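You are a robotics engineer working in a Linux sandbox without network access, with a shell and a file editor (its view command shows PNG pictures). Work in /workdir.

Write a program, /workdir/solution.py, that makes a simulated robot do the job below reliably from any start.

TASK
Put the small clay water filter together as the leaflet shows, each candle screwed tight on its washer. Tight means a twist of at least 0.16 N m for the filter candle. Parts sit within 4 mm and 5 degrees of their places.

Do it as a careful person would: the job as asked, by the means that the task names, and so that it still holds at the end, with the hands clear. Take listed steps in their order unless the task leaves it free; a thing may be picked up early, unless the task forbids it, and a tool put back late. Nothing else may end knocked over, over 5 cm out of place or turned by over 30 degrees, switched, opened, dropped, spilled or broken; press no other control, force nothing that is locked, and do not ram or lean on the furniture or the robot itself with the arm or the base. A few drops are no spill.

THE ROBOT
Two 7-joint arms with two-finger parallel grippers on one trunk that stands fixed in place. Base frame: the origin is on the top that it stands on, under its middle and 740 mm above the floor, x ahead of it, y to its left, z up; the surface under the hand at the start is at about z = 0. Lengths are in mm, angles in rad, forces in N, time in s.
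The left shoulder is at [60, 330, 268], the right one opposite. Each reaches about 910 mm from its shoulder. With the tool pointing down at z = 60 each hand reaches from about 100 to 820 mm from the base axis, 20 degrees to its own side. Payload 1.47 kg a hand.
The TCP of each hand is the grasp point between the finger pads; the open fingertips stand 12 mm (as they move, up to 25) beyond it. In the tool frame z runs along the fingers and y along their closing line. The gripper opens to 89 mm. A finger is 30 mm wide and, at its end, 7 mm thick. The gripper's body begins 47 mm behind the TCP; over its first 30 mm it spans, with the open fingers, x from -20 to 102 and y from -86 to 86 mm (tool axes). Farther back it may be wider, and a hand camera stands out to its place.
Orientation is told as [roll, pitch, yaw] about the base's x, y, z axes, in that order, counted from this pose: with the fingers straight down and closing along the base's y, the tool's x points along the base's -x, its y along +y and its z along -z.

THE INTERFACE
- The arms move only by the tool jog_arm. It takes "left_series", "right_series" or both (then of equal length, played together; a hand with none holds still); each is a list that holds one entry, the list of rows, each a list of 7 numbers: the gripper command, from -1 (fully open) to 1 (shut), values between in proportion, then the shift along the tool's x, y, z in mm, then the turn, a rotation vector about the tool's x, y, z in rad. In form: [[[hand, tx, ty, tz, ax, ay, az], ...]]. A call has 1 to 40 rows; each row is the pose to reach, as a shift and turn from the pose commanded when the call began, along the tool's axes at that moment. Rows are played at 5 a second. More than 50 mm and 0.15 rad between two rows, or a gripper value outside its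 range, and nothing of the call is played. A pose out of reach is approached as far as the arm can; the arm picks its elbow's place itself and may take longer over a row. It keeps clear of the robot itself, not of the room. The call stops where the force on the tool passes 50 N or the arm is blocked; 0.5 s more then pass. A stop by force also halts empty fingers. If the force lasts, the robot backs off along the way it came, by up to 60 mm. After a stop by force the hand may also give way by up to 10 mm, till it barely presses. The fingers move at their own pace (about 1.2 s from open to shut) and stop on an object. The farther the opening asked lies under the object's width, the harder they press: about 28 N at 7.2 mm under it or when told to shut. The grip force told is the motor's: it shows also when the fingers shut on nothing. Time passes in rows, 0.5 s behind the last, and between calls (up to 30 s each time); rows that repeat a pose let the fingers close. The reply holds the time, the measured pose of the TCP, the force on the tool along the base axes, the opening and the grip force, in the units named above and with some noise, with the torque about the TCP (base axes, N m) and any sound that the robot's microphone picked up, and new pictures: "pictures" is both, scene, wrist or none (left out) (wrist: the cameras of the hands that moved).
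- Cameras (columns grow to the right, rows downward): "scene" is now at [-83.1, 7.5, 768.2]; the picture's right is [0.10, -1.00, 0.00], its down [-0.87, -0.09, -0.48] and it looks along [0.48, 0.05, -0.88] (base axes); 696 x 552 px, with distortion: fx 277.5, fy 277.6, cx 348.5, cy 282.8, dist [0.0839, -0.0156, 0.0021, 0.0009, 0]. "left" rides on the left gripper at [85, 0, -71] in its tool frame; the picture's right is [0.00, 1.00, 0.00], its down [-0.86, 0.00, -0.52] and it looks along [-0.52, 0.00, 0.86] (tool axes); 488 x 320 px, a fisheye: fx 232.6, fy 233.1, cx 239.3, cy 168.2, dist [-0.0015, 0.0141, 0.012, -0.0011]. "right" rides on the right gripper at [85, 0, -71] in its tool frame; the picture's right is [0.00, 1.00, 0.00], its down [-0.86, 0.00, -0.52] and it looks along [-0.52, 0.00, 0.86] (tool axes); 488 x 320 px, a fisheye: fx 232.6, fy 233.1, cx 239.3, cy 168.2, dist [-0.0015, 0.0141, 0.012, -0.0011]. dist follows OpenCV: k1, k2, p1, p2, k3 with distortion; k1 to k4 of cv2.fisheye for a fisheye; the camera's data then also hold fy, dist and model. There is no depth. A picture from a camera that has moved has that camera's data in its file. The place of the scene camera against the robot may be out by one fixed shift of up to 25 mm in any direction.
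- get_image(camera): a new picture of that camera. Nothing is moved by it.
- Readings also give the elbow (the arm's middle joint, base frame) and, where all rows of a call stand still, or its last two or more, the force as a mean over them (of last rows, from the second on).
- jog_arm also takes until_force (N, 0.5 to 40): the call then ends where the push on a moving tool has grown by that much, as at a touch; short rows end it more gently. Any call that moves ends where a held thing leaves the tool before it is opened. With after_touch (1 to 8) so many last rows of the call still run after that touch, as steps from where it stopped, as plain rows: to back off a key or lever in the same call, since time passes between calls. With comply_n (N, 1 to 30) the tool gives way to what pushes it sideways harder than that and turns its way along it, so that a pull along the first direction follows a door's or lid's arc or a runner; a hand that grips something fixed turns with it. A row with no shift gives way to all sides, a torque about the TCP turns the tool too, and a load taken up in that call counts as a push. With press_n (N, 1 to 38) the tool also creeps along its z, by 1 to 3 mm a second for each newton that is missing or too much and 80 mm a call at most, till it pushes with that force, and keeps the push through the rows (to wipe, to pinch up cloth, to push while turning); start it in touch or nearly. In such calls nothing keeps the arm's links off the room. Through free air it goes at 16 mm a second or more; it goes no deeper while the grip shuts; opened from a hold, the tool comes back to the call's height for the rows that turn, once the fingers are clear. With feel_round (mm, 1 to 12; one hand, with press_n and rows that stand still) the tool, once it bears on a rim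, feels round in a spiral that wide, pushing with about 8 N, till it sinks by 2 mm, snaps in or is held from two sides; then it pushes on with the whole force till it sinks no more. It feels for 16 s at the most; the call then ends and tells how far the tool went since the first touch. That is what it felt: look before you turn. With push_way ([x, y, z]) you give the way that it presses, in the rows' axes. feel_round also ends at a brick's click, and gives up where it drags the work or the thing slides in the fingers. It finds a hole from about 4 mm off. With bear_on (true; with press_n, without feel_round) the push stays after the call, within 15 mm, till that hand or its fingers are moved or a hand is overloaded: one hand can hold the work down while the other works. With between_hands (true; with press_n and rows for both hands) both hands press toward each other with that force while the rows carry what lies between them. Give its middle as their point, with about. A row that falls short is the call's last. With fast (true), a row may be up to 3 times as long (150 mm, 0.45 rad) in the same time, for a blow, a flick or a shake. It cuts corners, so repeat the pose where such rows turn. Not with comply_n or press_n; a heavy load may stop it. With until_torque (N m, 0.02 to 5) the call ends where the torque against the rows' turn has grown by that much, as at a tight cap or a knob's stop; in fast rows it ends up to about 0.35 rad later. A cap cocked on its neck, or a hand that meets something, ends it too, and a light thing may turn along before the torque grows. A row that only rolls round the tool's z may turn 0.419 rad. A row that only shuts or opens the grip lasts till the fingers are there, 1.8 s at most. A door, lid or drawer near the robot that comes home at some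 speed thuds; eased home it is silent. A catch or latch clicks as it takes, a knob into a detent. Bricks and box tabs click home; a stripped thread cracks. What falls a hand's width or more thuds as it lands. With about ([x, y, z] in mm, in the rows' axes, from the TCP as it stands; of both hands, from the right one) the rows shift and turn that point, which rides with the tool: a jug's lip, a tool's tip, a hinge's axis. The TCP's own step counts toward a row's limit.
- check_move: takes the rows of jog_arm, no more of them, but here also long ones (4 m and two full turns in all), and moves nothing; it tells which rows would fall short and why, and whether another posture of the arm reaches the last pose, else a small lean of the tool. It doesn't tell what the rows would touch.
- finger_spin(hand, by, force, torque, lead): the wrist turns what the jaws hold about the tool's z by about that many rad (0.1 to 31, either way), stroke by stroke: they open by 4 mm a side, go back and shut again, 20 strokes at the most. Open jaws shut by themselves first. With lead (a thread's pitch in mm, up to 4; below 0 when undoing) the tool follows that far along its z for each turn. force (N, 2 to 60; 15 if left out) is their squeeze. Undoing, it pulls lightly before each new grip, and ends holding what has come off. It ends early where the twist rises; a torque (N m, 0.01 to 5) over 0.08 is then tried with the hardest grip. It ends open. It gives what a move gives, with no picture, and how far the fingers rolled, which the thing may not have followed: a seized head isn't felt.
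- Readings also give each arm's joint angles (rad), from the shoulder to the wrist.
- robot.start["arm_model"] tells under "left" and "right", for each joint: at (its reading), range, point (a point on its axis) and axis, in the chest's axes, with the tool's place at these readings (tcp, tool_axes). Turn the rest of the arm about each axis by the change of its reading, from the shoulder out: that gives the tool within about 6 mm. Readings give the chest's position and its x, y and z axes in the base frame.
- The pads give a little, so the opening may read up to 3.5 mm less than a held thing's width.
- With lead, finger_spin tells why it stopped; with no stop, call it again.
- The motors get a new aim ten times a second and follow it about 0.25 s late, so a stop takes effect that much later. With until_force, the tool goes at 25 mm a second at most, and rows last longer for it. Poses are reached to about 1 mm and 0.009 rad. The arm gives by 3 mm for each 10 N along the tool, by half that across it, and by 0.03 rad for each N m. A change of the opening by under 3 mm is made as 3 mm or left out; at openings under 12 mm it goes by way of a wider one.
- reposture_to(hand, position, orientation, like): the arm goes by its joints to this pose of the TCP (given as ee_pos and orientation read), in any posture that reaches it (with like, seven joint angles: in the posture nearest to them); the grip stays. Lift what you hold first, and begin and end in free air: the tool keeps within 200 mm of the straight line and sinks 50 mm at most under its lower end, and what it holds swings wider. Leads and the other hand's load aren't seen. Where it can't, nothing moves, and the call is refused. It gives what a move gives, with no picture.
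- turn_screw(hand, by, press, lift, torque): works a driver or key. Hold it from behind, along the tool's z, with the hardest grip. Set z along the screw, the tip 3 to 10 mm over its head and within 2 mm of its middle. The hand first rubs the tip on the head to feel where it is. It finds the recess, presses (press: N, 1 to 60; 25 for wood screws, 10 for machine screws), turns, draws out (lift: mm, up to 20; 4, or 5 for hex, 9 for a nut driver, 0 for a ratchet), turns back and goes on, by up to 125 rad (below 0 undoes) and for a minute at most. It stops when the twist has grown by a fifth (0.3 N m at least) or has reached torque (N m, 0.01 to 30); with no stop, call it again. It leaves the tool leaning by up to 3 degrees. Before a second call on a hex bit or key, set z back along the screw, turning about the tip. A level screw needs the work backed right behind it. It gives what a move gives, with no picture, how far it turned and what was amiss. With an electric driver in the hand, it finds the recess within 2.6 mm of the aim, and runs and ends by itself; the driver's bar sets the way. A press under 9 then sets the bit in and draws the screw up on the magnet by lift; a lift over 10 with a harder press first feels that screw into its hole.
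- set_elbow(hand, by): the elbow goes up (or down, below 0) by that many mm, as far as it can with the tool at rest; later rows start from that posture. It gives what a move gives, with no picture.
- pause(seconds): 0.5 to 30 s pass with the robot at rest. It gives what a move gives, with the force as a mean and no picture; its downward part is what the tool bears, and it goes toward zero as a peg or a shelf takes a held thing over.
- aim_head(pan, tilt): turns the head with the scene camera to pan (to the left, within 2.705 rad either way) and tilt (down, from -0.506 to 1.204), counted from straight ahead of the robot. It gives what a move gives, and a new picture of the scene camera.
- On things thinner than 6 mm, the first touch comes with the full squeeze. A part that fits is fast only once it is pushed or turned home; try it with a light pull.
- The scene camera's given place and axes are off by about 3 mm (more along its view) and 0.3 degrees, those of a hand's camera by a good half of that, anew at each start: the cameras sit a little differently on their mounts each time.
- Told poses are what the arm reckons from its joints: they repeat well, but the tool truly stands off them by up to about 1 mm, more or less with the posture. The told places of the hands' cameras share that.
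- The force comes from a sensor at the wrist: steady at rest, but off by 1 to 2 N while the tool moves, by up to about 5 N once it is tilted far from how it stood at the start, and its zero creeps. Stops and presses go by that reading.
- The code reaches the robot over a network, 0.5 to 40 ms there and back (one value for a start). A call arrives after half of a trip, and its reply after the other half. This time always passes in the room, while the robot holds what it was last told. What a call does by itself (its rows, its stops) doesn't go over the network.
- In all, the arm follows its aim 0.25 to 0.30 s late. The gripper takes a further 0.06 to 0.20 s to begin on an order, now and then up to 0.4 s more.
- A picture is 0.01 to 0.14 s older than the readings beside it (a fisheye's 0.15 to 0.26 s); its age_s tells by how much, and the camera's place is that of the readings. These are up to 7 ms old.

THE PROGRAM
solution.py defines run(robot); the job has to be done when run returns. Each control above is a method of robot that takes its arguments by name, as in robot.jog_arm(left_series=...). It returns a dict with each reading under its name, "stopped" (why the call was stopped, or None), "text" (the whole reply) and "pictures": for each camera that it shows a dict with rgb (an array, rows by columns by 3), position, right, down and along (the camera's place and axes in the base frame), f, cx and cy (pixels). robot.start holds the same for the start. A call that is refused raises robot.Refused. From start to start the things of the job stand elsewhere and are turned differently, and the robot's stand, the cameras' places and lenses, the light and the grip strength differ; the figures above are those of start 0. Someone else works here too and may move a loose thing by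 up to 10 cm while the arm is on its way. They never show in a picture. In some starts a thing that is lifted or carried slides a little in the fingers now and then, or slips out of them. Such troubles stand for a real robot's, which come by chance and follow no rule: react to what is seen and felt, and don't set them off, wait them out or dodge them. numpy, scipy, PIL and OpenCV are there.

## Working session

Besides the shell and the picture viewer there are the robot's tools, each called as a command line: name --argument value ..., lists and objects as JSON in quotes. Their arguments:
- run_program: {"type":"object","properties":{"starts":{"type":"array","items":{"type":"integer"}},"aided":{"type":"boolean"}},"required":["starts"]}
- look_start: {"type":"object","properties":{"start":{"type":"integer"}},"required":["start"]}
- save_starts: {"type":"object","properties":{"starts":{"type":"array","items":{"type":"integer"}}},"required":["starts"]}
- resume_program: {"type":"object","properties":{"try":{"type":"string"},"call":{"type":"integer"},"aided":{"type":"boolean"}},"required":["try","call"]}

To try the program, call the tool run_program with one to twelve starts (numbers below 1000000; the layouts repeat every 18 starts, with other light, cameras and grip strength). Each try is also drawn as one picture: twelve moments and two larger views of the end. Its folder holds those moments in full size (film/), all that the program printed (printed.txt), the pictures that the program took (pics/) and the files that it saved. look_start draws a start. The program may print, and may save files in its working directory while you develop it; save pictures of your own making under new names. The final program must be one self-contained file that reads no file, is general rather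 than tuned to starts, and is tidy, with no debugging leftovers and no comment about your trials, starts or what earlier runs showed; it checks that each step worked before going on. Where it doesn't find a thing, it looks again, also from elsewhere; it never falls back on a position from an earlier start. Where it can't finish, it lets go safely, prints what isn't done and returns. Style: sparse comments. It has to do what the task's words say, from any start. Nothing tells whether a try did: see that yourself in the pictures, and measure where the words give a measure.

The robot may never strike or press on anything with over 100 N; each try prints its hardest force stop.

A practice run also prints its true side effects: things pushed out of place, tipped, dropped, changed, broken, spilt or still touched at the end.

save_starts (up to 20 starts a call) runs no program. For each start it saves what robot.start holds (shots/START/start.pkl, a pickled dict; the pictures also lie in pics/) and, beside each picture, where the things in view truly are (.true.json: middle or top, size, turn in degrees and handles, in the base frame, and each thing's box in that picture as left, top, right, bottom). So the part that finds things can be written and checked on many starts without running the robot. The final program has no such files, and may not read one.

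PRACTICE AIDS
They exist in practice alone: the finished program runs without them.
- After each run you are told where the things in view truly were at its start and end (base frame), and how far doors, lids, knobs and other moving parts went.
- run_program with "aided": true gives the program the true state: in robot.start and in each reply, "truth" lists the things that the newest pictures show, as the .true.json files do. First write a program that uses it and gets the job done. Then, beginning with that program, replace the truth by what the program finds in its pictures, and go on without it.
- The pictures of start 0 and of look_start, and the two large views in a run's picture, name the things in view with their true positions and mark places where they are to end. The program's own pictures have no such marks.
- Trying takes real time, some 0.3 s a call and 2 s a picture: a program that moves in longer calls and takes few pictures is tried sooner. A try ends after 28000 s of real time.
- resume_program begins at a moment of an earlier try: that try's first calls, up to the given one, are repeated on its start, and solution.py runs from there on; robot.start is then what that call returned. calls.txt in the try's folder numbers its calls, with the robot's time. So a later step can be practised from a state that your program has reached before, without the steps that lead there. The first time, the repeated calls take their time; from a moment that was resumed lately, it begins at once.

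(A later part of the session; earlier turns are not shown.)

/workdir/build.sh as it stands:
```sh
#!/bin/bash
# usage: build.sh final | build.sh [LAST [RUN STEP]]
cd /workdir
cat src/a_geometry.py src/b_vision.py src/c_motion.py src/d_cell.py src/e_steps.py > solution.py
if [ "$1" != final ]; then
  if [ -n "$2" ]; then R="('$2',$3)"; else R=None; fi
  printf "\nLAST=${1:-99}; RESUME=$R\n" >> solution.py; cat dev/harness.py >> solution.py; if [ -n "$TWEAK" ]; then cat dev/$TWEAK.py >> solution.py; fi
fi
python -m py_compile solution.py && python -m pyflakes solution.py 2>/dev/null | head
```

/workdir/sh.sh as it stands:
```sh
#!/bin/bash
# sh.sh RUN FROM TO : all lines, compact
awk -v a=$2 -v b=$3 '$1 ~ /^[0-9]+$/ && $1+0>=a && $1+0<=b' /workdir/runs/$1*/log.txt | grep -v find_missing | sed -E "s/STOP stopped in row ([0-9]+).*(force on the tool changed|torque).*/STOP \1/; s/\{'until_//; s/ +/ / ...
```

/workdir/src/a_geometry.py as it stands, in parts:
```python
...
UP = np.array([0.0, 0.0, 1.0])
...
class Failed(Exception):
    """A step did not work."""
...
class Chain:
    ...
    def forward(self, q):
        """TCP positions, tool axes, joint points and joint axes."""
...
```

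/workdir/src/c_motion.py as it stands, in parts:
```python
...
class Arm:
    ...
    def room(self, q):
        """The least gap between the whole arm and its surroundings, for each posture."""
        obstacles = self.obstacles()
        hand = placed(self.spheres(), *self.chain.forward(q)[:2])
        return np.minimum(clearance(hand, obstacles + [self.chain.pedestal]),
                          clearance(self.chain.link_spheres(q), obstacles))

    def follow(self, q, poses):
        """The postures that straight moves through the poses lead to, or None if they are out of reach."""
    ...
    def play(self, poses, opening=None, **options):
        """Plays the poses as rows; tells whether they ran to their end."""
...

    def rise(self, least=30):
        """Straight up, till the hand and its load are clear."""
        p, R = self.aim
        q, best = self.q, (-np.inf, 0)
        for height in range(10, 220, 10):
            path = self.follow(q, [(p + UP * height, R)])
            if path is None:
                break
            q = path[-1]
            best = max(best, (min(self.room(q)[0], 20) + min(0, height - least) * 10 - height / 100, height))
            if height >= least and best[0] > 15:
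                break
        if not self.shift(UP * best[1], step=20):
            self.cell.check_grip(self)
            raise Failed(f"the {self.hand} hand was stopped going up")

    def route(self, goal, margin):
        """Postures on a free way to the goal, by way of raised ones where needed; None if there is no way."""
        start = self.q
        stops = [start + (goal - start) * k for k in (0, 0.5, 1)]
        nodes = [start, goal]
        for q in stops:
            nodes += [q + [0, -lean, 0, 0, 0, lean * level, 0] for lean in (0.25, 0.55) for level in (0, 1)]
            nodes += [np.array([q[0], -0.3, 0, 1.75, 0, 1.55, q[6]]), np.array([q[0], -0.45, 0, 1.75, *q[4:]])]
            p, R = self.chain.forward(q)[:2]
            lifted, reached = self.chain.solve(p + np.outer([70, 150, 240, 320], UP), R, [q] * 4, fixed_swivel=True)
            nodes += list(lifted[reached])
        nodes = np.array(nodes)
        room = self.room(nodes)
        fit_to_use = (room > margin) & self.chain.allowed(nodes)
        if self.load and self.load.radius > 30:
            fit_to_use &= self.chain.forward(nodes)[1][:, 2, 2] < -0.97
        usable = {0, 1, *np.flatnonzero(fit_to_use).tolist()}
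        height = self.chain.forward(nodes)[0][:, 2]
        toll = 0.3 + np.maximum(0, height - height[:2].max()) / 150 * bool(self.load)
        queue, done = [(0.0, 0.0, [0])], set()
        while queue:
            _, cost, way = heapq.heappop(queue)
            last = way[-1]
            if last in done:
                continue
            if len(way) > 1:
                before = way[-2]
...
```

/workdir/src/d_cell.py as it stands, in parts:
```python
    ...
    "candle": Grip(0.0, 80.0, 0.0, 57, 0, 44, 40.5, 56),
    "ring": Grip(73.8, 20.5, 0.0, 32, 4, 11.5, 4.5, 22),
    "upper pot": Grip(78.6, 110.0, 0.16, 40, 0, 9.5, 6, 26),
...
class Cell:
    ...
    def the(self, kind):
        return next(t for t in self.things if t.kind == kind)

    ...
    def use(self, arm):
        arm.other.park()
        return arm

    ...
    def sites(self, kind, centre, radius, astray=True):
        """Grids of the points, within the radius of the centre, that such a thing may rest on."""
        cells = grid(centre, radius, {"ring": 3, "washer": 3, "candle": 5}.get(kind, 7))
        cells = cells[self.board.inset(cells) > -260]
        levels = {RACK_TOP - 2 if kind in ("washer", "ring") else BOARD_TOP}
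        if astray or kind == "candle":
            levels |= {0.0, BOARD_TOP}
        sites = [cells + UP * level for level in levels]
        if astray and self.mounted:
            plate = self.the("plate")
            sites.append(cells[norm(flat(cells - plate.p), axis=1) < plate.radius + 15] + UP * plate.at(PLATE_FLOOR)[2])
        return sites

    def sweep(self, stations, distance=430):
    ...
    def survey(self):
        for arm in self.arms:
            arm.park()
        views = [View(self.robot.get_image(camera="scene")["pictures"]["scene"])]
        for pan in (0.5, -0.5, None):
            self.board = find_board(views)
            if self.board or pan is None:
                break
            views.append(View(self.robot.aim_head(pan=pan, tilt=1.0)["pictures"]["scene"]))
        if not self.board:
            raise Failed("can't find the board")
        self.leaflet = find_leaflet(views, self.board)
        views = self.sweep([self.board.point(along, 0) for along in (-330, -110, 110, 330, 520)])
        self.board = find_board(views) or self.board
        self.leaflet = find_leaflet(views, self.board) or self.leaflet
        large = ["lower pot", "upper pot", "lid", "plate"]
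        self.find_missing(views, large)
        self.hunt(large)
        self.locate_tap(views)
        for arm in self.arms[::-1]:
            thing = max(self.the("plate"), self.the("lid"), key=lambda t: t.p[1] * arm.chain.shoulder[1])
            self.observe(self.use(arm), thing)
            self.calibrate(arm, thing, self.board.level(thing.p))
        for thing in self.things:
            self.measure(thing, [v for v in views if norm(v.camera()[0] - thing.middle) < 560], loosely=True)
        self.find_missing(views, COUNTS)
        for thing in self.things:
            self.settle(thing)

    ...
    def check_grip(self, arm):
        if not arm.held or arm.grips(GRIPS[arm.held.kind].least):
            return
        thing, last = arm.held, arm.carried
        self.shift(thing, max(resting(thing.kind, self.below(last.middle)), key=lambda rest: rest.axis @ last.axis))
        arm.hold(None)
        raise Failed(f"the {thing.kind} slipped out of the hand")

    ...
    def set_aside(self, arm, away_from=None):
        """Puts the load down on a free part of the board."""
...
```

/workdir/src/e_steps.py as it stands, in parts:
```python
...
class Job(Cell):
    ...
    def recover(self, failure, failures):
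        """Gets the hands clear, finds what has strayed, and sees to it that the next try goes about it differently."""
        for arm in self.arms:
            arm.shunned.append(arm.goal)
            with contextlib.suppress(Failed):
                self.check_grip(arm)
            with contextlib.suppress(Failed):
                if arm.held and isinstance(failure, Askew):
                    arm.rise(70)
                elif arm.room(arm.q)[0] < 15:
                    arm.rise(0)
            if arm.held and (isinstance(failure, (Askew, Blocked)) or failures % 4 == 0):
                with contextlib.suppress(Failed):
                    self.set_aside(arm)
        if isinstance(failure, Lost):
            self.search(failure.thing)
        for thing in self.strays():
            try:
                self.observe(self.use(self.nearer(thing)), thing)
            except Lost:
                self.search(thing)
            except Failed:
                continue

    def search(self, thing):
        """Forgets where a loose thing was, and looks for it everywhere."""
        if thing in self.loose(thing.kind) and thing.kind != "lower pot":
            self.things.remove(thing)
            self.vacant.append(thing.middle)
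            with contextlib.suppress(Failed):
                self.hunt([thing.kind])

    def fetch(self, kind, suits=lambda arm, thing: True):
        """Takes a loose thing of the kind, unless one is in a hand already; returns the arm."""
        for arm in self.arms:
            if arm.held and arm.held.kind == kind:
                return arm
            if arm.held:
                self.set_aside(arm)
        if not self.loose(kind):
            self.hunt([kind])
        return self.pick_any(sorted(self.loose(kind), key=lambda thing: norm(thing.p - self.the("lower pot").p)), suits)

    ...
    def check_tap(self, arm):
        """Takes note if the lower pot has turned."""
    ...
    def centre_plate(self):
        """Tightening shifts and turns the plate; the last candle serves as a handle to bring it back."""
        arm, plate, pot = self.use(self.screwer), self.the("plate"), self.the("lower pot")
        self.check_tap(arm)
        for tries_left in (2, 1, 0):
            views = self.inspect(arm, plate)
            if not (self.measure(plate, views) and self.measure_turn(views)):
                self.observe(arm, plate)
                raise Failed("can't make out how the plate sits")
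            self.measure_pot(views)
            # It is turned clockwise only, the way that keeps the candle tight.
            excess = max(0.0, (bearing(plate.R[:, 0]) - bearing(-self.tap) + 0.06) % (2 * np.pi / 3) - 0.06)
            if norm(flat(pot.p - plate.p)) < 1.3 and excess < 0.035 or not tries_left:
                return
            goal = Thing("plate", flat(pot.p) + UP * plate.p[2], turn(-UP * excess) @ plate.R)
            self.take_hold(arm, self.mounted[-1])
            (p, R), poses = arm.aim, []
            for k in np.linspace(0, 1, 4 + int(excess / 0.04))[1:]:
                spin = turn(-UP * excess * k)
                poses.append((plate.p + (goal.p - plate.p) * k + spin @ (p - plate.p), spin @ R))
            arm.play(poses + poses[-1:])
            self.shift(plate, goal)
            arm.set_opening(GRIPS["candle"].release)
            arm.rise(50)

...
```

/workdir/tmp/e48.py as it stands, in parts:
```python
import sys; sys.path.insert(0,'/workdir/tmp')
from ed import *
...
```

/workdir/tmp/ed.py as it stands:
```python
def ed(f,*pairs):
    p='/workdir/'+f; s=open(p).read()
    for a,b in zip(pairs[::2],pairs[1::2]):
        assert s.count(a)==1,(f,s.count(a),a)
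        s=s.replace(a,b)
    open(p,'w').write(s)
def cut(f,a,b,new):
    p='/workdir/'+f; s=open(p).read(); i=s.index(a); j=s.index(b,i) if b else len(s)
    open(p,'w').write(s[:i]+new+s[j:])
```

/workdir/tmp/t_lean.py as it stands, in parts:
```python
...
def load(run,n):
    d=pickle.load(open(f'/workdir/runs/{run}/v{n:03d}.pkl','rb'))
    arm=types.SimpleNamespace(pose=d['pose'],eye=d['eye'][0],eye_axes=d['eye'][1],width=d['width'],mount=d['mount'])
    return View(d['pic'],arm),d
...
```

```bash
cd /workdir && python - <<'E'
import sys; sys.path.insert(0,'/workdir/tmp')
from ed import *
C='src/c_motion.py'; D='src/d_cell.py'; S='src/e_steps.py'
ed(C,'''        if self.load and self.load.radius > 30:
            fit_to_use &= self.chain.forward(nodes)[1][:, 2, 2] < -0.97
        usable = {0, 1, *np.flatnonzero(fit_to_use).tolist()}
        height = self.chain.forward(nodes)[0][:, 2]
''','''        p, R = self.chain.forward(nodes)[:2]
        height, steepness = p[:, 2], -R[:, 2, 2]
        if self.load and self.load.radius > 30:
            fit_to_use &= steepness > min(0.97, *steepness[:2])
        usable = {0, 1, *np.flatnonzero(fit_to_use).tolist()}
''')
ed(S,'''        for arm in self.arms:
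            if arm.held and arm.held.kind == kind:
                return arm
            if arm.held:
                self.set_aside(arm)
''','''        for arm in self.arms:
            if arm.held and arm.held.kind == kind:
                return arm
        self.free_hands()
''',
'''    def fetch(self, kind''','''    def free_hands(self):
        for arm in self.arms:
            if arm.held:
                self.set_aside(arm)

    def fetch(self, kind''',
'''            for arm in self.arms:
                if arm.held:
                    self.set_aside(arm)
            risky''','''            self.free_hands()
            risky''',
'''        if isinstance(failure, Lost):
            self.search(failure.thing)
''','''        self.disturbed.update(self.mounted)
        if isinstance(failure, Lost):
            self.search(failure.thing)
''',
'''        arm, plate, pot = self.use(self.screwer), self.the("plate"), self.the("lower pot")
        self.check_tap(arm)
''','''        self.free_hands()
        arm, plate, pot = self.use(self.screwer), self.the("plate"), self.the("lower pot")
        self.check_tap(arm)
''',
'''and excess < 0.035 or not tries_left:
                return
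''','''and excess < 0.035 or not tries_left:
                return self.disturbed.discard(plate)
''',
'''        plate = self.the("plate")
        inside = [''','''        plate = self.the("plate")
        if plate in self.disturbed:
            self.centre_plate()
        inside = [''')
E
TWEAK=t3 ./build.sh 10 046_start314 10
```

```text
(no output)
```

resume_program --try "046_start314" --call 499 --aided true

```text
start 314: the program ran to its end; ended at 937 s after 8 calls; force stops 0; side effects: filter seal is still touched; picture: runs/051_start314/film.png
truly, at the start (base frame, mm): candle plate middle [435.0, -170.0, 27.0], turned 90.0 degrees; rubber washer middle [620.0, -242.0, 21.0], turned 90.0 degrees; rubber washer middle [620.0, -186.0, 21.0], turned 90.0 degrees; rubber washer middle [620.0, -130.0, 21.0], turned 90.0 degrees; sealing ring middle [575.0, -15.0, 23.0], turned 90.0 degrees; upper clay pot middle [435.0, 510.0, 71.0], turned 90.0 degrees; clay lid middle [575.0, 355.0, 35.0], turned 90.0 degrees; filter candle middle [595.0, 536.0, 34.0], turned 41.0 degrees; filter candle middle [580.0, 721.0, 22.0], turned -40.0 degrees; filter candle middle [306.0, 167.0, 22.0], turned -11.0 degrees; lower clay pot middle [486.0, 170.0, 85.0], turned 90.0 degrees; filter leaflet middle [230.0, 460.0, 133.0], turned 90.0 degrees
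truly, at the end (base frame, mm): candle plate middle [454.0, 172.0, 164.0], turned 103.0 degrees; sealing ring middle [461.0, 166.0, 269.0], turned -120.0 degrees; upper clay pot middle [435.0, 510.0, 71.0], turned 90.0 degrees; clay lid middle [575.0, 355.0, 35.0], turned 90.0 degrees; filter candle middle [467.0, 212.0, 210.0], turned -31.0 degrees; filter candle middle [413.0, 163.0, 210.0], turned -116.0 degrees; filter candle middle [483.0, 141.0, 210.0], turned 111.0 degrees; lower clay pot middle [486.0, 170.0, 85.0], turned 89.0 degrees; filter board middle [505.0, 170.0, 10.0], turned 90.0 degrees; filter leaflet middle [231.0, 460.0, 133.0], turned 90.0 degrees
the ring droops in the fingers; trying again
the right arm finds no free way; trying again
the right arm finds no free way; trying again
the right arm finds no free way; trying again
the right arm finds no free way; trying again
the right arm finds no free way; trying again
the right arm finds no free way; trying again
the right arm finds no free way; trying again
^^^^
RuntimeError: dev budget
```

```bash
cd /workdir && ./sh.sh 051_start314 0 9999 | grep -v "approach" | cut -c1-130 | head -50
```

```text
 488 #### step 10 call 488 cpu 1
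 488 > place_ring
 488 > lay_ring
 488 > observe R <plate [454.5 169.8 164.] tilt 0.0>
 489 . rep r t882 [449.5 157.9 337.7] w 6.7 g 5.2 F [0.6 -0.5 -0.1] Mz -0.14 q7 -0.14 
 489 ! observe Askew the ring droops in the fingers
 489 ! lay_ring Askew the ring droops in the fingers
 489 ! place_ring Askew the ring droops in the fingers
 489 > recover the ring droops in the fingers 1
 490 . jog r t883 [449.8 158. 356.8] w 6.1 g 4.4 F [0.4 0.2 -1.3] Mz -0.07 q7 -0.14 
 490 > set_aside R
 490 > hover R [<ring [417. -77.6 68.8] tilt 44.1>] 60
 490 ! hover Blocked the right arm finds no free way
 490 > hover R [<ring [417. -77.6 68.8] tilt 44.1>] 60
 490 ! hover Blocked the right arm finds no free way
 490 ! set_aside Blocked the right arm finds no free way
 490 > place_ring
 490 > centre_plate
 490 > set_aside R
 490 > hover R [<ring [417. -77.6 68.8] tilt 44.1>] 60
 490 ! hover Blocked the right arm finds no free way
 490 > hover R [<ring [417. -77.6 68.8] tilt 44.1>] 60
 490 ! hover Blocked the right arm finds no free way
 490 ! set_aside Blocked the right arm finds no free way
 490 ! centre_plate Blocked the right arm finds no free way
 490 ! place_ring Blocked the right arm finds no free way
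 490 > recover the right arm finds no free way 2
 491 . jog r t892 [449.8 157.9 357.] w 6.1 g 5.1 F [0.1 0.1 -0.3] Mz -0.07 q7 -0.14 
 491 > set_aside R
 491 > hover R [<ring [417. -77.6 68.8] tilt 44.1>] 60
 491 ! hover Blocked the right arm finds no free way
 491 > hover R [<ring [417. -77.6 68.8] tilt 44.1>] 60
 491 ! hover Blocked the right arm finds no free way
 491 ! set_aside Blocked the right arm finds no free way
 491 > place_ring
 491 > centre_plate
 491 > set_aside R
 491 > hover R [<ring [417. -77.6 68.8] tilt 44.1>] 60
 491 ! hover Blocked the right arm finds no free way
 491 > hover R [<ring [417. -77.6 68.8] tilt 44.1>] 60
 491 ! hover Blocked the right arm finds no free way
 491 ! set_aside Blocked the right arm finds no free way
 491 ! centre_plate Blocked the right arm finds no free way
 491 ! place_ring Blocked the right arm finds no free way
 491 > recover the right arm finds no free way 3
 492 . jog r t900 [449.8 157.9 357.] w 6.1 g 4.7 F [0.1 0. -0.4] Mz -0.06 q7 -0.14 
 492 > set_aside R
 492 > hover R [<ring [417. -77.6 68.8] tilt 44.1>] 60
 492 ! hover Blocked the right arm finds no free way
 492 > hover R [<ring [417. -77.6 68.8] tilt 44.1>] 60
```

```bash
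cd /workdir && python - <<'E'
import sys; sys.path.insert(0,'/workdir/tmp')
from ed import *
C='src/c_motion.py'
cut(C,'''    def rise(self''','''    def route(''','''    def rise(self, least=30):
        """Straight up till the hand and its load are clear; where the reach ends too soon, on from the shoulder."""
        poses, q, best = [self.aim], self.q, (-np.inf, 0)
        for step in range(1, 22):
            p, R = poses[-1]
            path = self.follow(q, [(p + UP * 10, R)])
            if path is not None:
                q = path[-1]
                poses.append((p + UP * 10, R))
            elif self.room(q)[0] < 3:
                q = q - [0, 0.02, 0, 0, 0, 0, 0]
                poses.append(tuple(x[0] for x in self.chain.forward(q)[:2]))
            else:
                break
            best = max(best, (min(self.room(q)[0], 20) + min(0, 10 * step - least) * 10 - step / 10, step))
            if 10 * step >= least and best[0] > 15:
                break
        if not self.play(poses[2:best[1]:2] + [poses[best[1]]] * 2):
            self.cell.check_grip(self)
            raise Failed(f"the {self.hand} hand was stopped going up")

''')
E
TWEAK=t3 ./build.sh 10 046_start314 10
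```

```text
(no output)
```

resume_program --try "046_start314" --call 499 --aided true

```text
start 314: the program ran to its end; ended at 1014 s after 76 calls; force stops 0; side effects: none; picture: runs/052_start314/film.png
truly, at the start (base frame, mm): candle plate middle [435.0, -170.0, 27.0], turned 90.0 degrees; rubber washer middle [620.0, -242.0, 21.0], turned 90.0 degrees; rubber washer middle [620.0, -186.0, 21.0], turned 90.0 degrees; rubber washer middle [620.0, -130.0, 21.0], turned 90.0 degrees; sealing ring middle [575.0, -15.0, 23.0], turned 90.0 degrees; upper clay pot middle [435.0, 510.0, 71.0], turned 90.0 degrees; clay lid middle [575.0, 355.0, 35.0], turned 90.0 degrees; filter candle middle [595.0, 536.0, 34.0], turned 41.0 degrees; filter candle middle [580.0, 721.0, 22.0], turned -40.0 degrees; filter candle middle [306.0, 167.0, 22.0], turned -11.0 degrees; lower clay pot middle [486.0, 170.0, 85.0], turned 90.0 degrees; filter leaflet middle [230.0, 460.0, 133.0], turned 90.0 degrees
truly, at the end (base frame, mm): candle plate middle [455.0, 170.0, 164.0], turned 90.0 degrees; sealing ring middle [455.0, 168.0, 164.0], turned -133.0 degrees; upper clay pot middle [435.0, 510.0, 71.0], turned 90.0 degrees; clay lid middle [575.0, 355.0, 35.0], turned 90.0 degrees; filter candle middle [475.0, 206.0, 210.0], turned -44.0 degrees; filter candle middle [413.0, 170.0, 210.0], turned -129.0 degrees; filter candle middle [476.0, 134.0, 210.0], turned 99.0 degrees; filter leaflet middle [231.0, 460.0, 133.0], turned 90.0 degrees
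the ring droops in the fingers; trying again
The filter is put together.
```

```bash
cd /workdir && ./sh.sh 052_start314 0 9999 | grep -v "approach\|> observe" | cut -c1-130 | head -44
```

```text
 488 #### step 10 call 488 cpu 1
 488 > place_ring
 488 > lay_ring
 489 . rep r t882 [449.7 157.8 337.6] w 6.7 g 5.2 F [0.4 -0.6 -0.6] Mz -0.14 q7 -0.14 
 489 ! observe Askew the ring droops in the fingers
 489 ! lay_ring Askew the ring droops in the fingers
 489 ! place_ring Askew the ring droops in the fingers
 489 > recover the ring droops in the fingers 1
 490 . jog r t884 [439.9 146.4 430.8] w 5.2 g 3.9 F [0.2 0.2 0.2] Mz -0.02 q7 -0.14 
 490 > set_aside R
 490 > hover R [<ring [417. -77.6 68.8] tilt 44.1>] 60
 491 . rep r t888 [447.9 -91. 462.2] w 5.2 g 4.6 F [-0.1 0.5 -0.9] Mz 0.01 q7 -1.17 
 491 ! hover Askew the ring droops in the fingers
 491 > hover R [<ring [417. -77.6 68.8] tilt 44.1>] 60
 492 . rep r t891 [482.7 -76.7 195.6] w 4.8 g 3.9 F [0.6 -0.5 -2.1] Mz -0.05 q7 -1.15 
 492 > align R <ring [415.4 -76. 68.8] tilt 44.1> 55 3
 493 . jog r t892 [482.7 -76.6 190.1] w 4.8 g 3.6 F [0.9 0.1 -2.] Mz 0.01 q7 -1.15 force': 5} 
 494 . jog r t899 [482.9 -77.2 133.] w 4.8 g 4.2 F [1. 0.2 -1.5] Mz 0.02 q7 -1.19 force': 3} STOP 32
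 494 = lower True off [0.4 -0.4 -2.9]
 494 > let_go R 60
 495 . jog r t900 [482.9 -77.2 132.8] w 22.1 g 0.0 F [0.7 0.7 -1.6] Mz 0.07 q7 -1.19 
 496 . jog r t902 [524.9 -76.5 175.4] w 22.1 g 0.1 F [1.2 0.1 -1.4] Mz 0.0 q7 -1.12 
 497 . rep r t904 [501.6 -58.1 193.4] w 22.1 g 0.1 F [1.1 0.5 -0.6] Mz 0.0 q7 -1.31 
 498 . rep r t905 [425.7 -87.6 185.1] w 22.1 g 0.2 F [0.3 0.4 -0.7] Mz 0.0 q7 -1.52 
 501 . rep r t908 [418.5 -244.8 209.2] w 22.1 g 0.0 F [0. 0.2 -0.5] Mz -0.01 q7 -1.95 
 503 = measure True q0.97 [v64,v65] <ring [449.9 -67.8 18.2] tilt 2.8> err[-0.1 -0.8 -0.8] tt3 ty-101.0
 503 > place_ring
 503 > centre_plate
 503 > check_tap R
 504 . rep r t911 [563.1 -84.9 265.1] w 22.1 g 0.1 F [0.6 0.5 0.2] Mz 0.01 q7 -2.40 
 505 . rep r t913 [582.6 168.7 281.] w 22.1 g 0.1 F [-0.1 0.1 0.1] Mz -0.03 q7 -2.86 
 507 = measure False q0.00 [v66] <lower pot [455. 169.8 83.7] tilt 0.1> err[-0. -0.7 -1.3] tt0 ty89.0
 507 = measure False q0.00 [v66] <lower pot [455. 169.8 83.7] tilt 0.1> err[-0. -0.7 -1.3] tt0 ty89.0
 507 = check_tap 0.3
 508 . rep r t916 [415.6 170.5 334.1] w 22.1 g 0.0 F [-0.1 0. 0.3] Mz -0.01 q7 -2.04 
 511 . rep r t922 [432.6 132.3 314.4] w 22.1 g 0.1 F [-0.2 0.5 -0.3] Mz -0.02 q7 0.09 
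 512 . rep r t925 [452.7 93.7 304.] w 22.1 g 0.1 F [0.2 0.1 -0.7] Mz 0.01 q7 2.23 
 514 = measure True q0.95 [v67,v68] <plate [455.1 171.5 164.] tilt 0.0> err[0.1 -0.5 0.] tt0 ty103.0 yaw -59.5 []
 514 = measure_turn True -16.8
 514 = measure True q0.87 [v67,v68] <lower pot [455.2 169.6 83.6] tilt 0.1> err[0.2 -1. -1.4] tt0 ty89.0
 514 > take_hold R <candle [413.9 161.8 209.7] tilt 0.0>
 515 . jog r t930 [452.7 93.8 304.2] w 56.1 g 0.0 F [0. 0.2 -0.3] Mz 0.0 q7 2.23 
 516 . rep r t935 [414. 161.1 299.6] w 56.1 g 0.0 F [0.4 0.8 -0.5] Mz 0.0 q7 -1.14 
 517 . jog r t938 [413.5 161.4 244.1] w 56.1 g 0.1 F [0.3 0.5 -0.6] Mz 0.0 q7 -1.14 force': 4} 
```

```bash
cd /workdir && sed -i 's/"ring": Grip(73.8, 20.5, 0.0, 32, 4, 11.5, 4.5, 22)/"ring": Grip(73.8, 20.5, 0.0, 32, 4, 11.5, 3, 22)/' src/d_cell.py && ./build.sh
```

```text
(no output)
```

run_program --starts '[320,122,338,323,341,313,314,327,328,330,331,333]' --aided true

```text
start 320: the program ran to its end; ended at 1101 s after 648 calls; force stops 0; side effects: none; picture: runs/053_start320/film.png
truly, at the start (base frame, mm): candle plate middle [435.0, -170.0, 27.0], turned 90.0 degrees; rubber washer middle [620.0, -242.0, 21.0], turned 90.0 degrees; rubber washer middle [620.0, -186.0, 21.0], turned 90.0 degrees; rubber washer middle [620.0, -130.0, 21.0], turned 90.0 degrees; sealing ring middle [575.0, -15.0, 23.0], turned 90.0 degrees; upper clay pot middle [474.0, 562.0, 71.0], turned 160.0 degrees; clay lid middle [575.0, 355.0, 35.0], turned 90.0 degrees; filter candle middle [641.0, 742.0, 22.0], turned -74.0 degrees; filter candle middle [660.0, 478.0, 34.0], turned 179.0 degrees; filter candle middle [425.0, 383.0, 34.0], turned 144.0 degrees; lower clay pot middle [486.0, 170.0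, 85.0], turned 90.0 degrees; filter leaflet middle [223.0, 445.0, 133.0], turned 89.0 degrees; filter board middle [505.0, 170.0, 10.0], turned 90.0 degrees
truly, at the end (base frame, mm): candle plate middle [455.0, 169.0, 164.0], turned 91.0 degrees; upper clay pot middle [457.0, 169.0, 225.0], turned -35.0 degrees; clay lid middle [456.0, 168.0, 299.0], turned -30.0 degrees; filter leaflet middle [223.0, 445.0, 133.0], turned 90.0 degrees
the candle slipped out of the hand; trying again
The filter is put together.

start 122: the program ran to its end; ended at 1114 s after 657 calls; force stops 0; side effects: none; picture: runs/053_start122/film.png
truly, at the start (base frame, mm): candle plate middle [435.0, -170.0, 27.0], turned 90.0 degrees; rubber washer middle [620.0, -242.0, 21.0], turned 90.0 degrees; rubber washer middle [620.0, -186.0, 21.0], turned 90.0 degrees; rubber washer middle [620.0, -130.0, 21.0], turned 90.0 degrees; sealing ring middle [575.0, -15.0, 23.0], turned 90.0 degrees; upper clay pot middle [474.0, 562.0, 71.0], turned 160.0 degrees; clay lid middle [575.0, 355.0, 35.0], turned 90.0 degrees; filter candle middle [641.0, 742.0, 22.0], turned -74.0 degrees; filter candle middle [660.0, 478.0, 34.0], turned 179.0 degrees; filter candle middle [425.0, 383.0, 34.0], turned 144.0 degrees; lower clay pot middle [486.0, 170.0, 85.0], turned 90.0 degrees; filter leaflet middle [223.0, 445.0, 133.0], turned 89.0 degrees; filter board middle [505.0, 170.0, 10.0], turned 90.0 degrees
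truly, at the end (base frame, mm): candle plate middle [455.0, 169.0, 164.0], turned 89.0 degrees; upper clay pot middle [456.0, 168.0, 225.0], turned 8.0 degrees; clay lid middle [455.0, 170.0, 299.0], turned 90.0 degrees; filter leaflet middle [223.0, 445.0, 133.0], turned 90.0 degrees
the candle slipped out of the hand; trying again
the lid slipped out of the hand; trying again
The filter is put together.

start 338: the program ran to its end; ended at 1184 s after 707 calls; force stops 0; side effects: none; picture: runs/053_start338/film.png
truly, at the start (base frame, mm): candle plate middle [435.0, -170.0, 27.0], turned 90.0 degrees; rubber washer middle [620.0, -242.0, 21.0], turned 90.0 degrees; rubber washer middle [620.0, -186.0, 21.0], turned 90.0 degrees; rubber washer middle [620.0, -130.0, 21.0], turned 90.0 degrees; sealing ring middle [575.0, -15.0, 23.0], turned 90.0 degrees; upper clay pot middle [474.0, 562.0, 71.0], turned 160.0 degrees; clay lid middle [575.0, 355.0, 35.0], turned 90.0 degrees; filter candle middle [641.0, 742.0, 22.0], turned -74.0 degrees; filter candle middle [660.0, 478.0, 34.0], turned 179.0 degrees; filter candle middle [425.0, 383.0, 34.0], turned 144.0 degrees; lower clay pot middle [486.0, 170.0, 85.0], turned 90.0 degrees; filter leaflet middle [223.0, 445.0, 133.0], turned 89.0 degrees; filter board middle [505.0, 170.0, 10.0], turned 90.0 degrees
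truly, at the end (base frame, mm): candle plate middle [456.0, 170.0, 164.0], turned 92.0 degrees; upper clay pot middle [457.0, 170.0, 225.0], turned -65.0 degrees; clay lid middle [457.0, 170.0, 299.0], turned 60.0 degrees; filter leaflet middle [223.0, 445.0, 133.0], turned 90.0 degrees
the candle slipped out of the hand; trying again
the candle slipped out of the hand; trying again
the ring met something on its way down; trying again
the upper pot met something on its way down; trying again
The filter is put together.

start 323: the program ran to its end; ended at 1053 s after 603 calls; force stops 0; side effects: none; picture: runs/053_start323/film.png
truly, at the start (base frame, mm): candle plate middle [435.0, -170.0, 27.0], turned 90.0 degrees; rubber washer middle [620.0, -242.0, 21.0], turned 90.0 degrees; rubber washer middle [620.0, -186.0, 21.0], turned 90.0 degrees; rubber washer middle [620.0, -130.0, 21.0], turned 90.0 degrees; sealing ring middle [575.0, -15.0, 23.0], turned 90.0 degrees; upper clay pot middle [435.0, 510.0, 71.0], turned 90.0 degrees; clay lid middle [575.0, 355.0, 35.0], turned 90.0 degrees; filter candle middle [640.0, 565.0, 34.0], turned -136.0 degrees; filter candle middle [567.0, 608.0, 34.0], turned -49.0 degrees; filter candle middle [411.0, 314.0, 34.0], turned -31.0 degrees; lower clay pot middle [486.0, 170.0, 85.0], turned 90.0 degrees; filter leaflet middle [221.0, 441.0, 133.0], turned 91.0 degrees; filter board middle [505.0, 170.0, 10.0], turned 90.0 degrees
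truly, at the end (base frame, mm): candle plate middle [455.0, 170.0, 164.0], turned 90.0 degrees; upper clay pot middle [456.0, 169.0, 225.0], turned -30.0 degrees; clay lid middle [455.0, 170.0, 299.0], turned 90.0 degrees; filter leaflet middle [221.0, 441.0, 133.0], turned 91.0 degrees
The filter is put together.

start 341: the program ran to its end; ended at 1005 s after 590 calls; force stops 0; side effects: none; picture: runs/053_start341/film.png
truly, at the start (base frame, mm): candle plate middle [435.0, -170.0, 27.0], turned 90.0 degrees; rubber washer middle [620.0, -242.0, 21.0], turned 90.0 degrees; rubber washer middle [620.0, -186.0, 21.0], turned 90.0 degrees; rubber washer middle [620.0, -130.0, 21.0], turned 90.0 degrees; sealing ring middle [575.0, -15.0, 23.0], turned 90.0 degrees; upper clay pot middle [435.0, 510.0, 71.0], turned 90.0 degrees; clay lid middle [575.0, 355.0, 35.0], turned 90.0 degrees; filter candle middle [640.0, 565.0, 34.0], turned -136.0 degrees; filter candle middle [567.0, 608.0, 34.0], turned -49.0 degrees; filter candle middle [411.0, 314.0, 34.0], turned -31.0 degrees; lower clay pot middle [486.0, 170.0, 85.0], turned 90.0 degrees; filter leaflet middle [221.0, 441.0, 133.0], turned 91.0 degrees; filter board middle [505.0, 170.0, 10.0], turned 90.0 degrees
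truly, at the end (base frame, mm): candle plate middle [455.0, 170.0, 164.0], turned 91.0 degrees; sealing ring middle [454.0, 169.0, 164.0], turned -30.0 degrees; upper clay pot middle [454.0, 168.0, 225.0], turned 135.0 degrees; clay lid middle [454.0, 169.0, 299.0], turned 90.0 degrees; filter leaflet middle [221.0, 441.0, 133.0], turned 91.0 degrees
The filter is put together.

start 313: the program ran to its end; ended at 943 s after 563 calls; force stops 0; side effects: none; picture: runs/053_start313/film.png
truly, at the start (base frame, mm): candle plate middle [117.0, -145.0, 27.0], turned 45.0 degrees; rubber washer middle [197.0, -327.0, 21.0], turned 45.0 degrees; rubber washer middle [236.0, -287.0, 21.0], turned 45.0 degrees; rubber washer middle [276.0, -247.0, 21.0], turned 45.0 degrees; sealing ring middle [325.0, -134.0, 23.0], turned 45.0 degrees; upper clay pot middle [677.0, 377.0, 71.0], turned -138.0 degrees; clay lid middle [587.0, 127.0, 35.0], turned 45.0 degrees; filter candle middle [832.0, 305.0, 22.0], turned -89.0 degrees; filter candle middle [732.0, 202.0, 34.0], turned -132.0 degrees; filter candle middle [505.0, 246.0, 34.0], turned 27.0 degrees; lower clay pot middle [393.0, 59.0, 85.0], turned 45.0 degrees; filter board middle [407.0, 46.0, 10.0], turned 45.0 degrees; filter leaflet middle [411.0, 445.0, 133.0], turned 45.0 degrees
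truly, at the end (base frame, mm): candle plate middle [373.0, 83.0, 164.0], turned -75.0 degrees; upper clay pot middle [372.0, 83.0, 225.0], turned -108.0 degrees; clay lid middle [372.0, 82.0, 299.0], turned -45.0 degrees; filter leaflet middle [411.0, 445.0, 133.0], turned 45.0 degrees
the grasp missed the washer; trying again
The filter is put together.

start 314: the program ran to its end; ended at 957 s after 556 calls; force stops 0; side effects: none; picture: runs/053_start314/film.png
truly, at the start (base frame, mm): candle plate middle [435.0, -170.0, 27.0], turned 90.0 degrees; rubber washer middle [620.0, -242.0, 21.0], turned 90.0 degrees; rubber washer middle [620.0, -186.0, 21.0], turned 90.0 degrees; rubber washer middle [620.0, -130.0, 21.0], turned 90.0 degrees; sealing ring middle [575.0, -15.0, 23.0], turned 90.0 degrees; upper clay pot middle [435.0, 510.0, 71.0], turned 90.0 degrees; clay lid middle [575.0, 355.0, 35.0], turned 90.0 degrees; filter candle middle [595.0, 536.0, 34.0], turned 41.0 degrees; filter candle middle [580.0, 721.0, 22.0], turned -40.0 degrees; filter candle middle [306.0, 167.0, 22.0], turned -11.0 degrees; lower clay pot middle [486.0, 170.0, 85.0], turned 90.0 degrees; filter leaflet middle [230.0, 460.0, 133.0], turned 90.0 degrees
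truly, at the end (base frame, mm): candle plate middle [455.0, 170.0, 164.0], turned 91.0 degrees; upper clay pot middle [455.0, 170.0, 225.0], turned 15.0 degrees; clay lid middle [456.0, 170.0, 299.0], turned 105.0 degrees; filter leaflet middle [230.0, 460.0, 133.0], turned 90.0 degrees
The filter is put together.

start 327: the program ran to its end; ended at 988 s after 581 calls; force stops 0; side effects: none; picture: runs/053_start327/film.png
truly, at the start (base frame, mm): candle plate middle [117.0, -145.0, 27.0], turned 45.0 degrees; rubber washer middle [197.0, -327.0, 21.0], turned 45.0 degrees; rubber washer middle [236.0, -287.0, 21.0], turned 45.0 degrees; rubber washer middle [276.0, -247.0, 21.0], turned 45.0 degrees; sealing ring middle [325.0, -134.0, 23.0], turned 45.0 degrees; upper clay pot middle [598.0, 336.0, 71.0], turned 45.0 degrees; clay lid middle [587.0, 127.0, 35.0], turned 45.0 degrees; filter candle middle [748.0, 309.0, 34.0], turned -122.0 degrees; filter candle middle [707.0, 207.0, 34.0], turned 69.0 degrees; filter candle middle [480.0, 203.0, 34.0], turned -36.0 degrees; lower clay pot middle [393.0, 59.0, 85.0], turned 45.0 degrees; filter board middle [407.0, 46.0, 10.0], turned 45.0 degrees; filter leaflet middle [414.0, 448.0, 133.0], turned 44.0 degrees
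truly, at the end (base frame, mm): candle plate middle [371.0, 82.0, 164.0], turned -75.0 degrees; upper clay pot middle [371.0, 81.0, 225.0], turned 61.0 degrees; clay lid middle [371.0, 80.0, 299.0], turned -45.0 degrees; filter leaflet middle [414.0, 448.0, 133.0], turned 44.0 degrees
The filter is put together.

start 328: the program ran to its end; ended at 984 s after 574 calls; force stops 0; side effects: none; picture: runs/053_start328/film.png
truly, at the start (base frame, mm): candle plate middle [117.0, -145.0, 27.0], turned 45.0 degrees; rubber washer middle [197.0, -327.0, 21.0], turned 45.0 degrees; rubber washer middle [236.0, -287.0, 21.0], turned 45.0 degrees; rubber washer middle [276.0, -247.0, 21.0], turned 45.0 degrees; sealing ring middle [325.0, -134.0, 23.0], turned 45.0 degrees; upper clay pot middle [660.0, 408.0, 71.0], turned -47.0 degrees; clay lid middle [587.0, 127.0, 35.0], turned 45.0 degrees; filter candle middle [797.0, 211.0, 34.0], turned 33.0 degrees; filter candle middle [765.0, 277.0, 34.0], turned 117.0 degrees; filter candle middle [457.0, 199.0, 34.0], turned -123.0 degrees; filter leaflet middle [417.0, 445.0, 133.0], turned 45.0 degrees; yellow t-shirt middle [324.0, 660.0, 32.0], its own corners (two of the hem, then the upper outer ends) [[383.0, 607.0, 1.0], [326.0, 653.0, 1.0], [358.0, 765.0, 1.0], [308.0, 567.0, 1.0]], the middle of its top edge [280.0, 736.0, 5.0], 20% lying open
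truly, at the end (base frame, mm): candle plate middle [371.0, 81.0, 164.0], turned -75.0 degrees; upper clay pot middle [372.0, 81.0, 225.0], turned -167.0 degrees; clay lid middle [373.0, 80.0, 299.0], turned 75.0 degrees; filter leaflet middle [417.0, 445.0, 133.0], turned 45.0 degrees
The filter is put together.

start 330: the program ran to its end; ended at 1075 s after 611 calls; force stops 0; side effects: none; picture: runs/053_start330/film.png
truly, at the start (base frame, mm): candle plate middle [117.0, -145.0, 27.0], turned 45.0 degrees; rubber washer middle [197.0, -327.0, 21.0], turned 45.0 degrees; rubber washer middle [236.0, -287.0, 21.0], turned 45.0 degrees; rubber washer middle [276.0, -247.0, 21.0], turned 45.0 degrees; sealing ring middle [325.0, -134.0, 23.0], turned 45.0 degrees; upper clay pot middle [728.0, 390.0, 68.0], turned -132.0 degrees; clay lid middle [587.0, 127.0, 35.0], turned 45.0 degrees; filter candle middle [687.0, 220.0, 34.0], turned 144.0 degrees; filter candle middle [740.0, 171.0, 34.0], turned -47.0 degrees; filter candle middle [201.0, 61.0, 34.0], turned 173.0 degrees; lower clay pot middle [393.0, 59.0, 85.0], turned 45.0 degrees; filter board middle [407.0, 46.0, 10.0], turned 45.0 degrees
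truly, at the end (base frame, mm): candle plate middle [373.0, 82.0, 164.0], turned -74.0 degrees; upper clay pot middle [373.0, 82.0, 225.0], turned 138.0 degrees; clay lid middle [373.0, 81.0, 299.0], turned 105.0 degrees; filter leaflet middle [417.0, 445.0, 133.0], turned 45.0 degrees
The filter is put together.

start 331: the program ran to its end; ended at 1043 s after 615 calls; force stops 0; side effects: none; picture: runs/053_start331/film.png
truly, at the start (base frame, mm): candle plate middle [117.0, -145.0, 27.0], turned 45.0 degrees; rubber washer middle [197.0, -327.0, 21.0], turned 45.0 degrees; rubber washer middle [236.0, -287.0, 21.0], turned 45.0 degrees; rubber washer middle [276.0, -247.0, 21.0], turned 45.0 degrees; sealing ring middle [325.0, -134.0, 23.0], turned 45.0 degrees; upper clay pot middle [677.0, 377.0, 71.0], turned -138.0 degrees; clay lid middle [587.0, 127.0, 35.0], turned 45.0 degrees; filter candle middle [832.0, 305.0, 22.0], turned -89.0 degrees; filter candle middle [732.0, 202.0, 34.0], turned -132.0 degrees; filter candle middle [505.0, 246.0, 34.0], turned 27.0 degrees; lower clay pot middle [393.0, 59.0, 85.0], turned 45.0 degrees; filter board middle [407.0, 46.0, 10.0], turned 45.0 degrees; filter leaflet middle [411.0, 445.0, 133.0], turned 45.0 degrees
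truly, at the end (base frame, mm): candle plate middle [372.0, 81.0, 164.0], turned -75.0 degrees; upper clay pot middle [372.0, 81.0, 225.0], turned 28.0 degrees; clay lid middle [372.0, 80.0, 299.0], turned 75.0 degrees; filter leaflet middle [411.0, 445.0, 133.0], turned 45.0 degrees
the washer slipped out of the hand; trying again
the washer slipped out of the hand; trying again
The filter is put together.

start 333: the program ran to its end; ended at 983 s after 584 calls; force stops 0; side effects: none; picture: runs/053_start333/film.png
truly, at the start (base frame, mm): candle plate middle [117.0, -145.0, 27.0], turned 45.0 degrees; rubber washer middle [197.0, -327.0, 21.0], turned 45.0 degrees; rubber washer middle [236.0, -287.0, 21.0], turned 45.0 degrees; rubber washer middle [276.0, -247.0, 21.0], turned 45.0 degrees; sealing ring middle [325.0, -134.0, 23.0], turned 45.0 degrees; upper clay pot middle [598.0, 336.0, 71.0], turned 45.0 degrees; clay lid middle [587.0, 127.0, 35.0], turned 45.0 degrees; filter candle middle [848.0, 292.0, 22.0], turned -7.0 degrees; filter candle middle [742.0, 201.0, 34.0], turned 90.0 degrees; filter candle middle [464.0, 274.0, 34.0], turned 102.0 degrees; lower clay pot middle [393.0, 59.0, 85.0], turned 45.0 degrees; filter board middle [407.0, 46.0, 10.0], turned 45.0 degrees; filter leaflet middle [418.0, 457.0, 133.0], turned 44.0 degrees
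truly, at the end (base frame, mm): candle plate middle [371.0, 81.0, 164.0], turned 45.0 degrees; upper clay pot middle [371.0, 81.0, 225.0], turned 31.0 degrees; clay lid middle [371.0, 80.0, 299.0], turned 75.0 degrees; filter leaflet middle [418.0, 457.0, 133.0], turned 44.0 degrees
the plate doesn't go into the pot's mouth; trying again
The filter is put together.
```

```bash
cd /workdir; for s in 320 122 338; do for n in $(grep '> recover the candle slipped' runs/053_start$s/log.txt | awk '{print $1}'); do echo == $s $n; m=$(awk -v n=$n '$1+0<=n && /> ease_out/{m=$1} END{print m}' runs/053_start$s/log.txt); ./sh.sh 053_start$s $((m-6)) $n | grep -v "observe\| ! \|> \(pick\|mount\|recover\|secure\)" | cut -c1-125; done; done
```

```text
== 320 215
 207 . rep r t302 [392.3 2.8 219.7] w 56.9 g 0.1 F [0.1 0.1 -0.3] Mz 0.0 q7 -0.53 
 208 . rep r t304 [390.9 -10.8 115.4] w 56.9 g 0.1 F [0.1 -0.3 0.3] Mz 0.0 q7 0.24 
 210 = measure True q0.92 [v44,v45,v46] <candle [404. -2.7 34.4] tilt 90.0> err[-2. -0.7 0.4] tt90 ty120.0
 211 . jog r t306 [391.1 -10.8 85.3] w 56.9 g 0.0 F [0.2 0.4 -0.1] Mz 0.0 q7 0.24 
 212 . jog r t308 [390.7 -11.2 40.9] w 56.9 g 0.1 F [0.3 0.2 0.4] Mz 0.02 q7 0.24 force': 4} 
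 213 . jog r t310 [391.2 -10.9 40.9] w 44.5 g 27.6 F [1. 0.3 0.4] Mz 0.01 q7 0.24 
 213 > ease_out
 214 . jog r t311 [391.3 -11.3 70.7] w 44.5 g 27.2 F [0.3 0. -1.4] Mz 0.0 q7 0.24 
 214 > hand_over R
 215 . rep r t313 [362. 11.9 207.4] w 0.0 g 9.8 F [1.4 0.9 2.7] Mz 0.05 q7 -0.33 STOP stopped (right hand): the held thing le
== 122 203
 196 = measure True q0.90 [v44,v45] <candle [406.7 -10.1 34.6] tilt 90.4> err[-1.3 -2.1 0.6] tt90 ty120.0
 196 = approach [393.5 -17.7 40.9] z[-0. -0. -10.] x[8.7 5. -0.] cost 0.0 q[0.8 0.1 0. 2.2 0. 0.8 0.2]
 197 . rep r t283 [393.5 -18.4 115.5] w 56.8 g 0.0 F [0. 0.3 -0.5] Mz 0.01 q7 0.23 
 199 = measure True q0.91 [v44,v45,v46] <candle [406.6 -10.2 34.7] tilt 90.1> err[-1.4 -2.2 0.7] tt90 ty120.0
 200 . jog r t286 [392.9 -17.6 85.7] w 56.8 g 0.1 F [0.5 0.7 -0.1] Mz 0.01 q7 0.23 
 201 . jog r t288 [393.2 -17.7 40.6] w 56.8 g 0.1 F [0.2 0.5 0.] Mz 0.01 q7 0.23 force': 4} 
 202 . jog r t290 [393.1 -17.8 40.7] w 44.4 g 26.9 F [-0.2 -0.3 -0.2] Mz 0.01 q7 0.22 
 202 > ease_out
 203 . jog r t292 [394.7 -17.4 79.3] w 0.0 g 5.8 F [-4.1 -1.8 15.9] Mz -0.01 q7 0.23 STOP stopped in row 3 (right hand): the 
== 338 278
 271 = measure True q0.92 [v49] <candle [423.1 383.6 34.4] tilt 90.0> err[-0.9 -0.4 0.4] tt90 ty144.0
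 271 = approach [414.2 371.2 40.8] z[-0. -0. -10.] x[-5.8 -8.1 0.] cost 0.5 q[-0.1 -0.2 0. 2.6 0. 0.7 -2.3]
 272 . rep l t435 [413.9 371.5 115.9] w 56.4 g 0.0 F [-0.6 -0.7 -0.2] Mz 0.0 q7 -2.31 
 274 = measure True q0.89 [v49,v50] <candle [423. 383.7 34.4] tilt 90.0> err[-1. -0.3 0.4] tt90 ty144.0
 275 . jog l t437 [414.7 371.3 86.1] w 56.4 g 0.1 F [-0.7 -0.7 0.2] Mz 0.02 q7 -2.31 
 276 . jog l t440 [413.9 371.3 41.] w 56.4 g 0.0 F [-0.4 -0.7 0.] Mz 0.01 q7 -2.32 force': 4} 
 277 . jog l t442 [413.9 371.4 41.1] w 43.5 g 24.6 F [-0.5 -0.1 0.3] Mz 0.01 q7 -2.32 
 277 > ease_out
 278 . jog l t443 [417.5 370.6 79.6] w 0.0 g 22.2 F [-1.3 -1.6 6.5] Mz 0.01 q7 -2.32 STOP stopped in row 3 (left hand): the h
== 338 296
 289 = measure True q0.91 [v53] <candle [420.3 378. 34.4] tilt 90.0> err[-0.7 0. 0.4] tt90 ty144.0
 289 = approach [411.3 365.7 40.8] z[0. 0. -10.] x[5.9 8.1 0.] cost 0.0 q[-0.1 -0.2 0. 2.6 -0. 0.7 0.8]
 290 . rep l t461 [411.3 365.8 115.2] w 56.7 g 0.0 F [-0.6 -0.7 0.] Mz 0.01 q7 0.84 
 292 = measure True q0.92 [v53,v54] <candle [420.6 377.6 34.2] tilt 90.0> err[-0.4 -0.4 0.2] tt90 ty144.0
 293 . jog l t463 [411.8 365.5 86.5] w 56.7 g 0.0 F [-0.7 -0.9 -0.1] Mz 0.01 q7 0.84 
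 294 . jog l t466 [411.4 365.1 40.9] w 56.7 g 0.1 F [-0.3 -0.6 0.1] Mz 0.01 q7 0.84 force': 4} 
 295 . jog l t468 [411.4 365. 40.8] w 44.4 g 28.1 F [-0.4 -0.6 0.1] Mz 0.01 q7 0.84 
 295 > ease_out
 296 . jog l t469 [414.6 364.4 79.5] w 0.0 g 19.6 F [-3.6 -3.4 13.1] Mz 0.0 q7 0.84 STOP stopped in row 3 (left hand): the he
```

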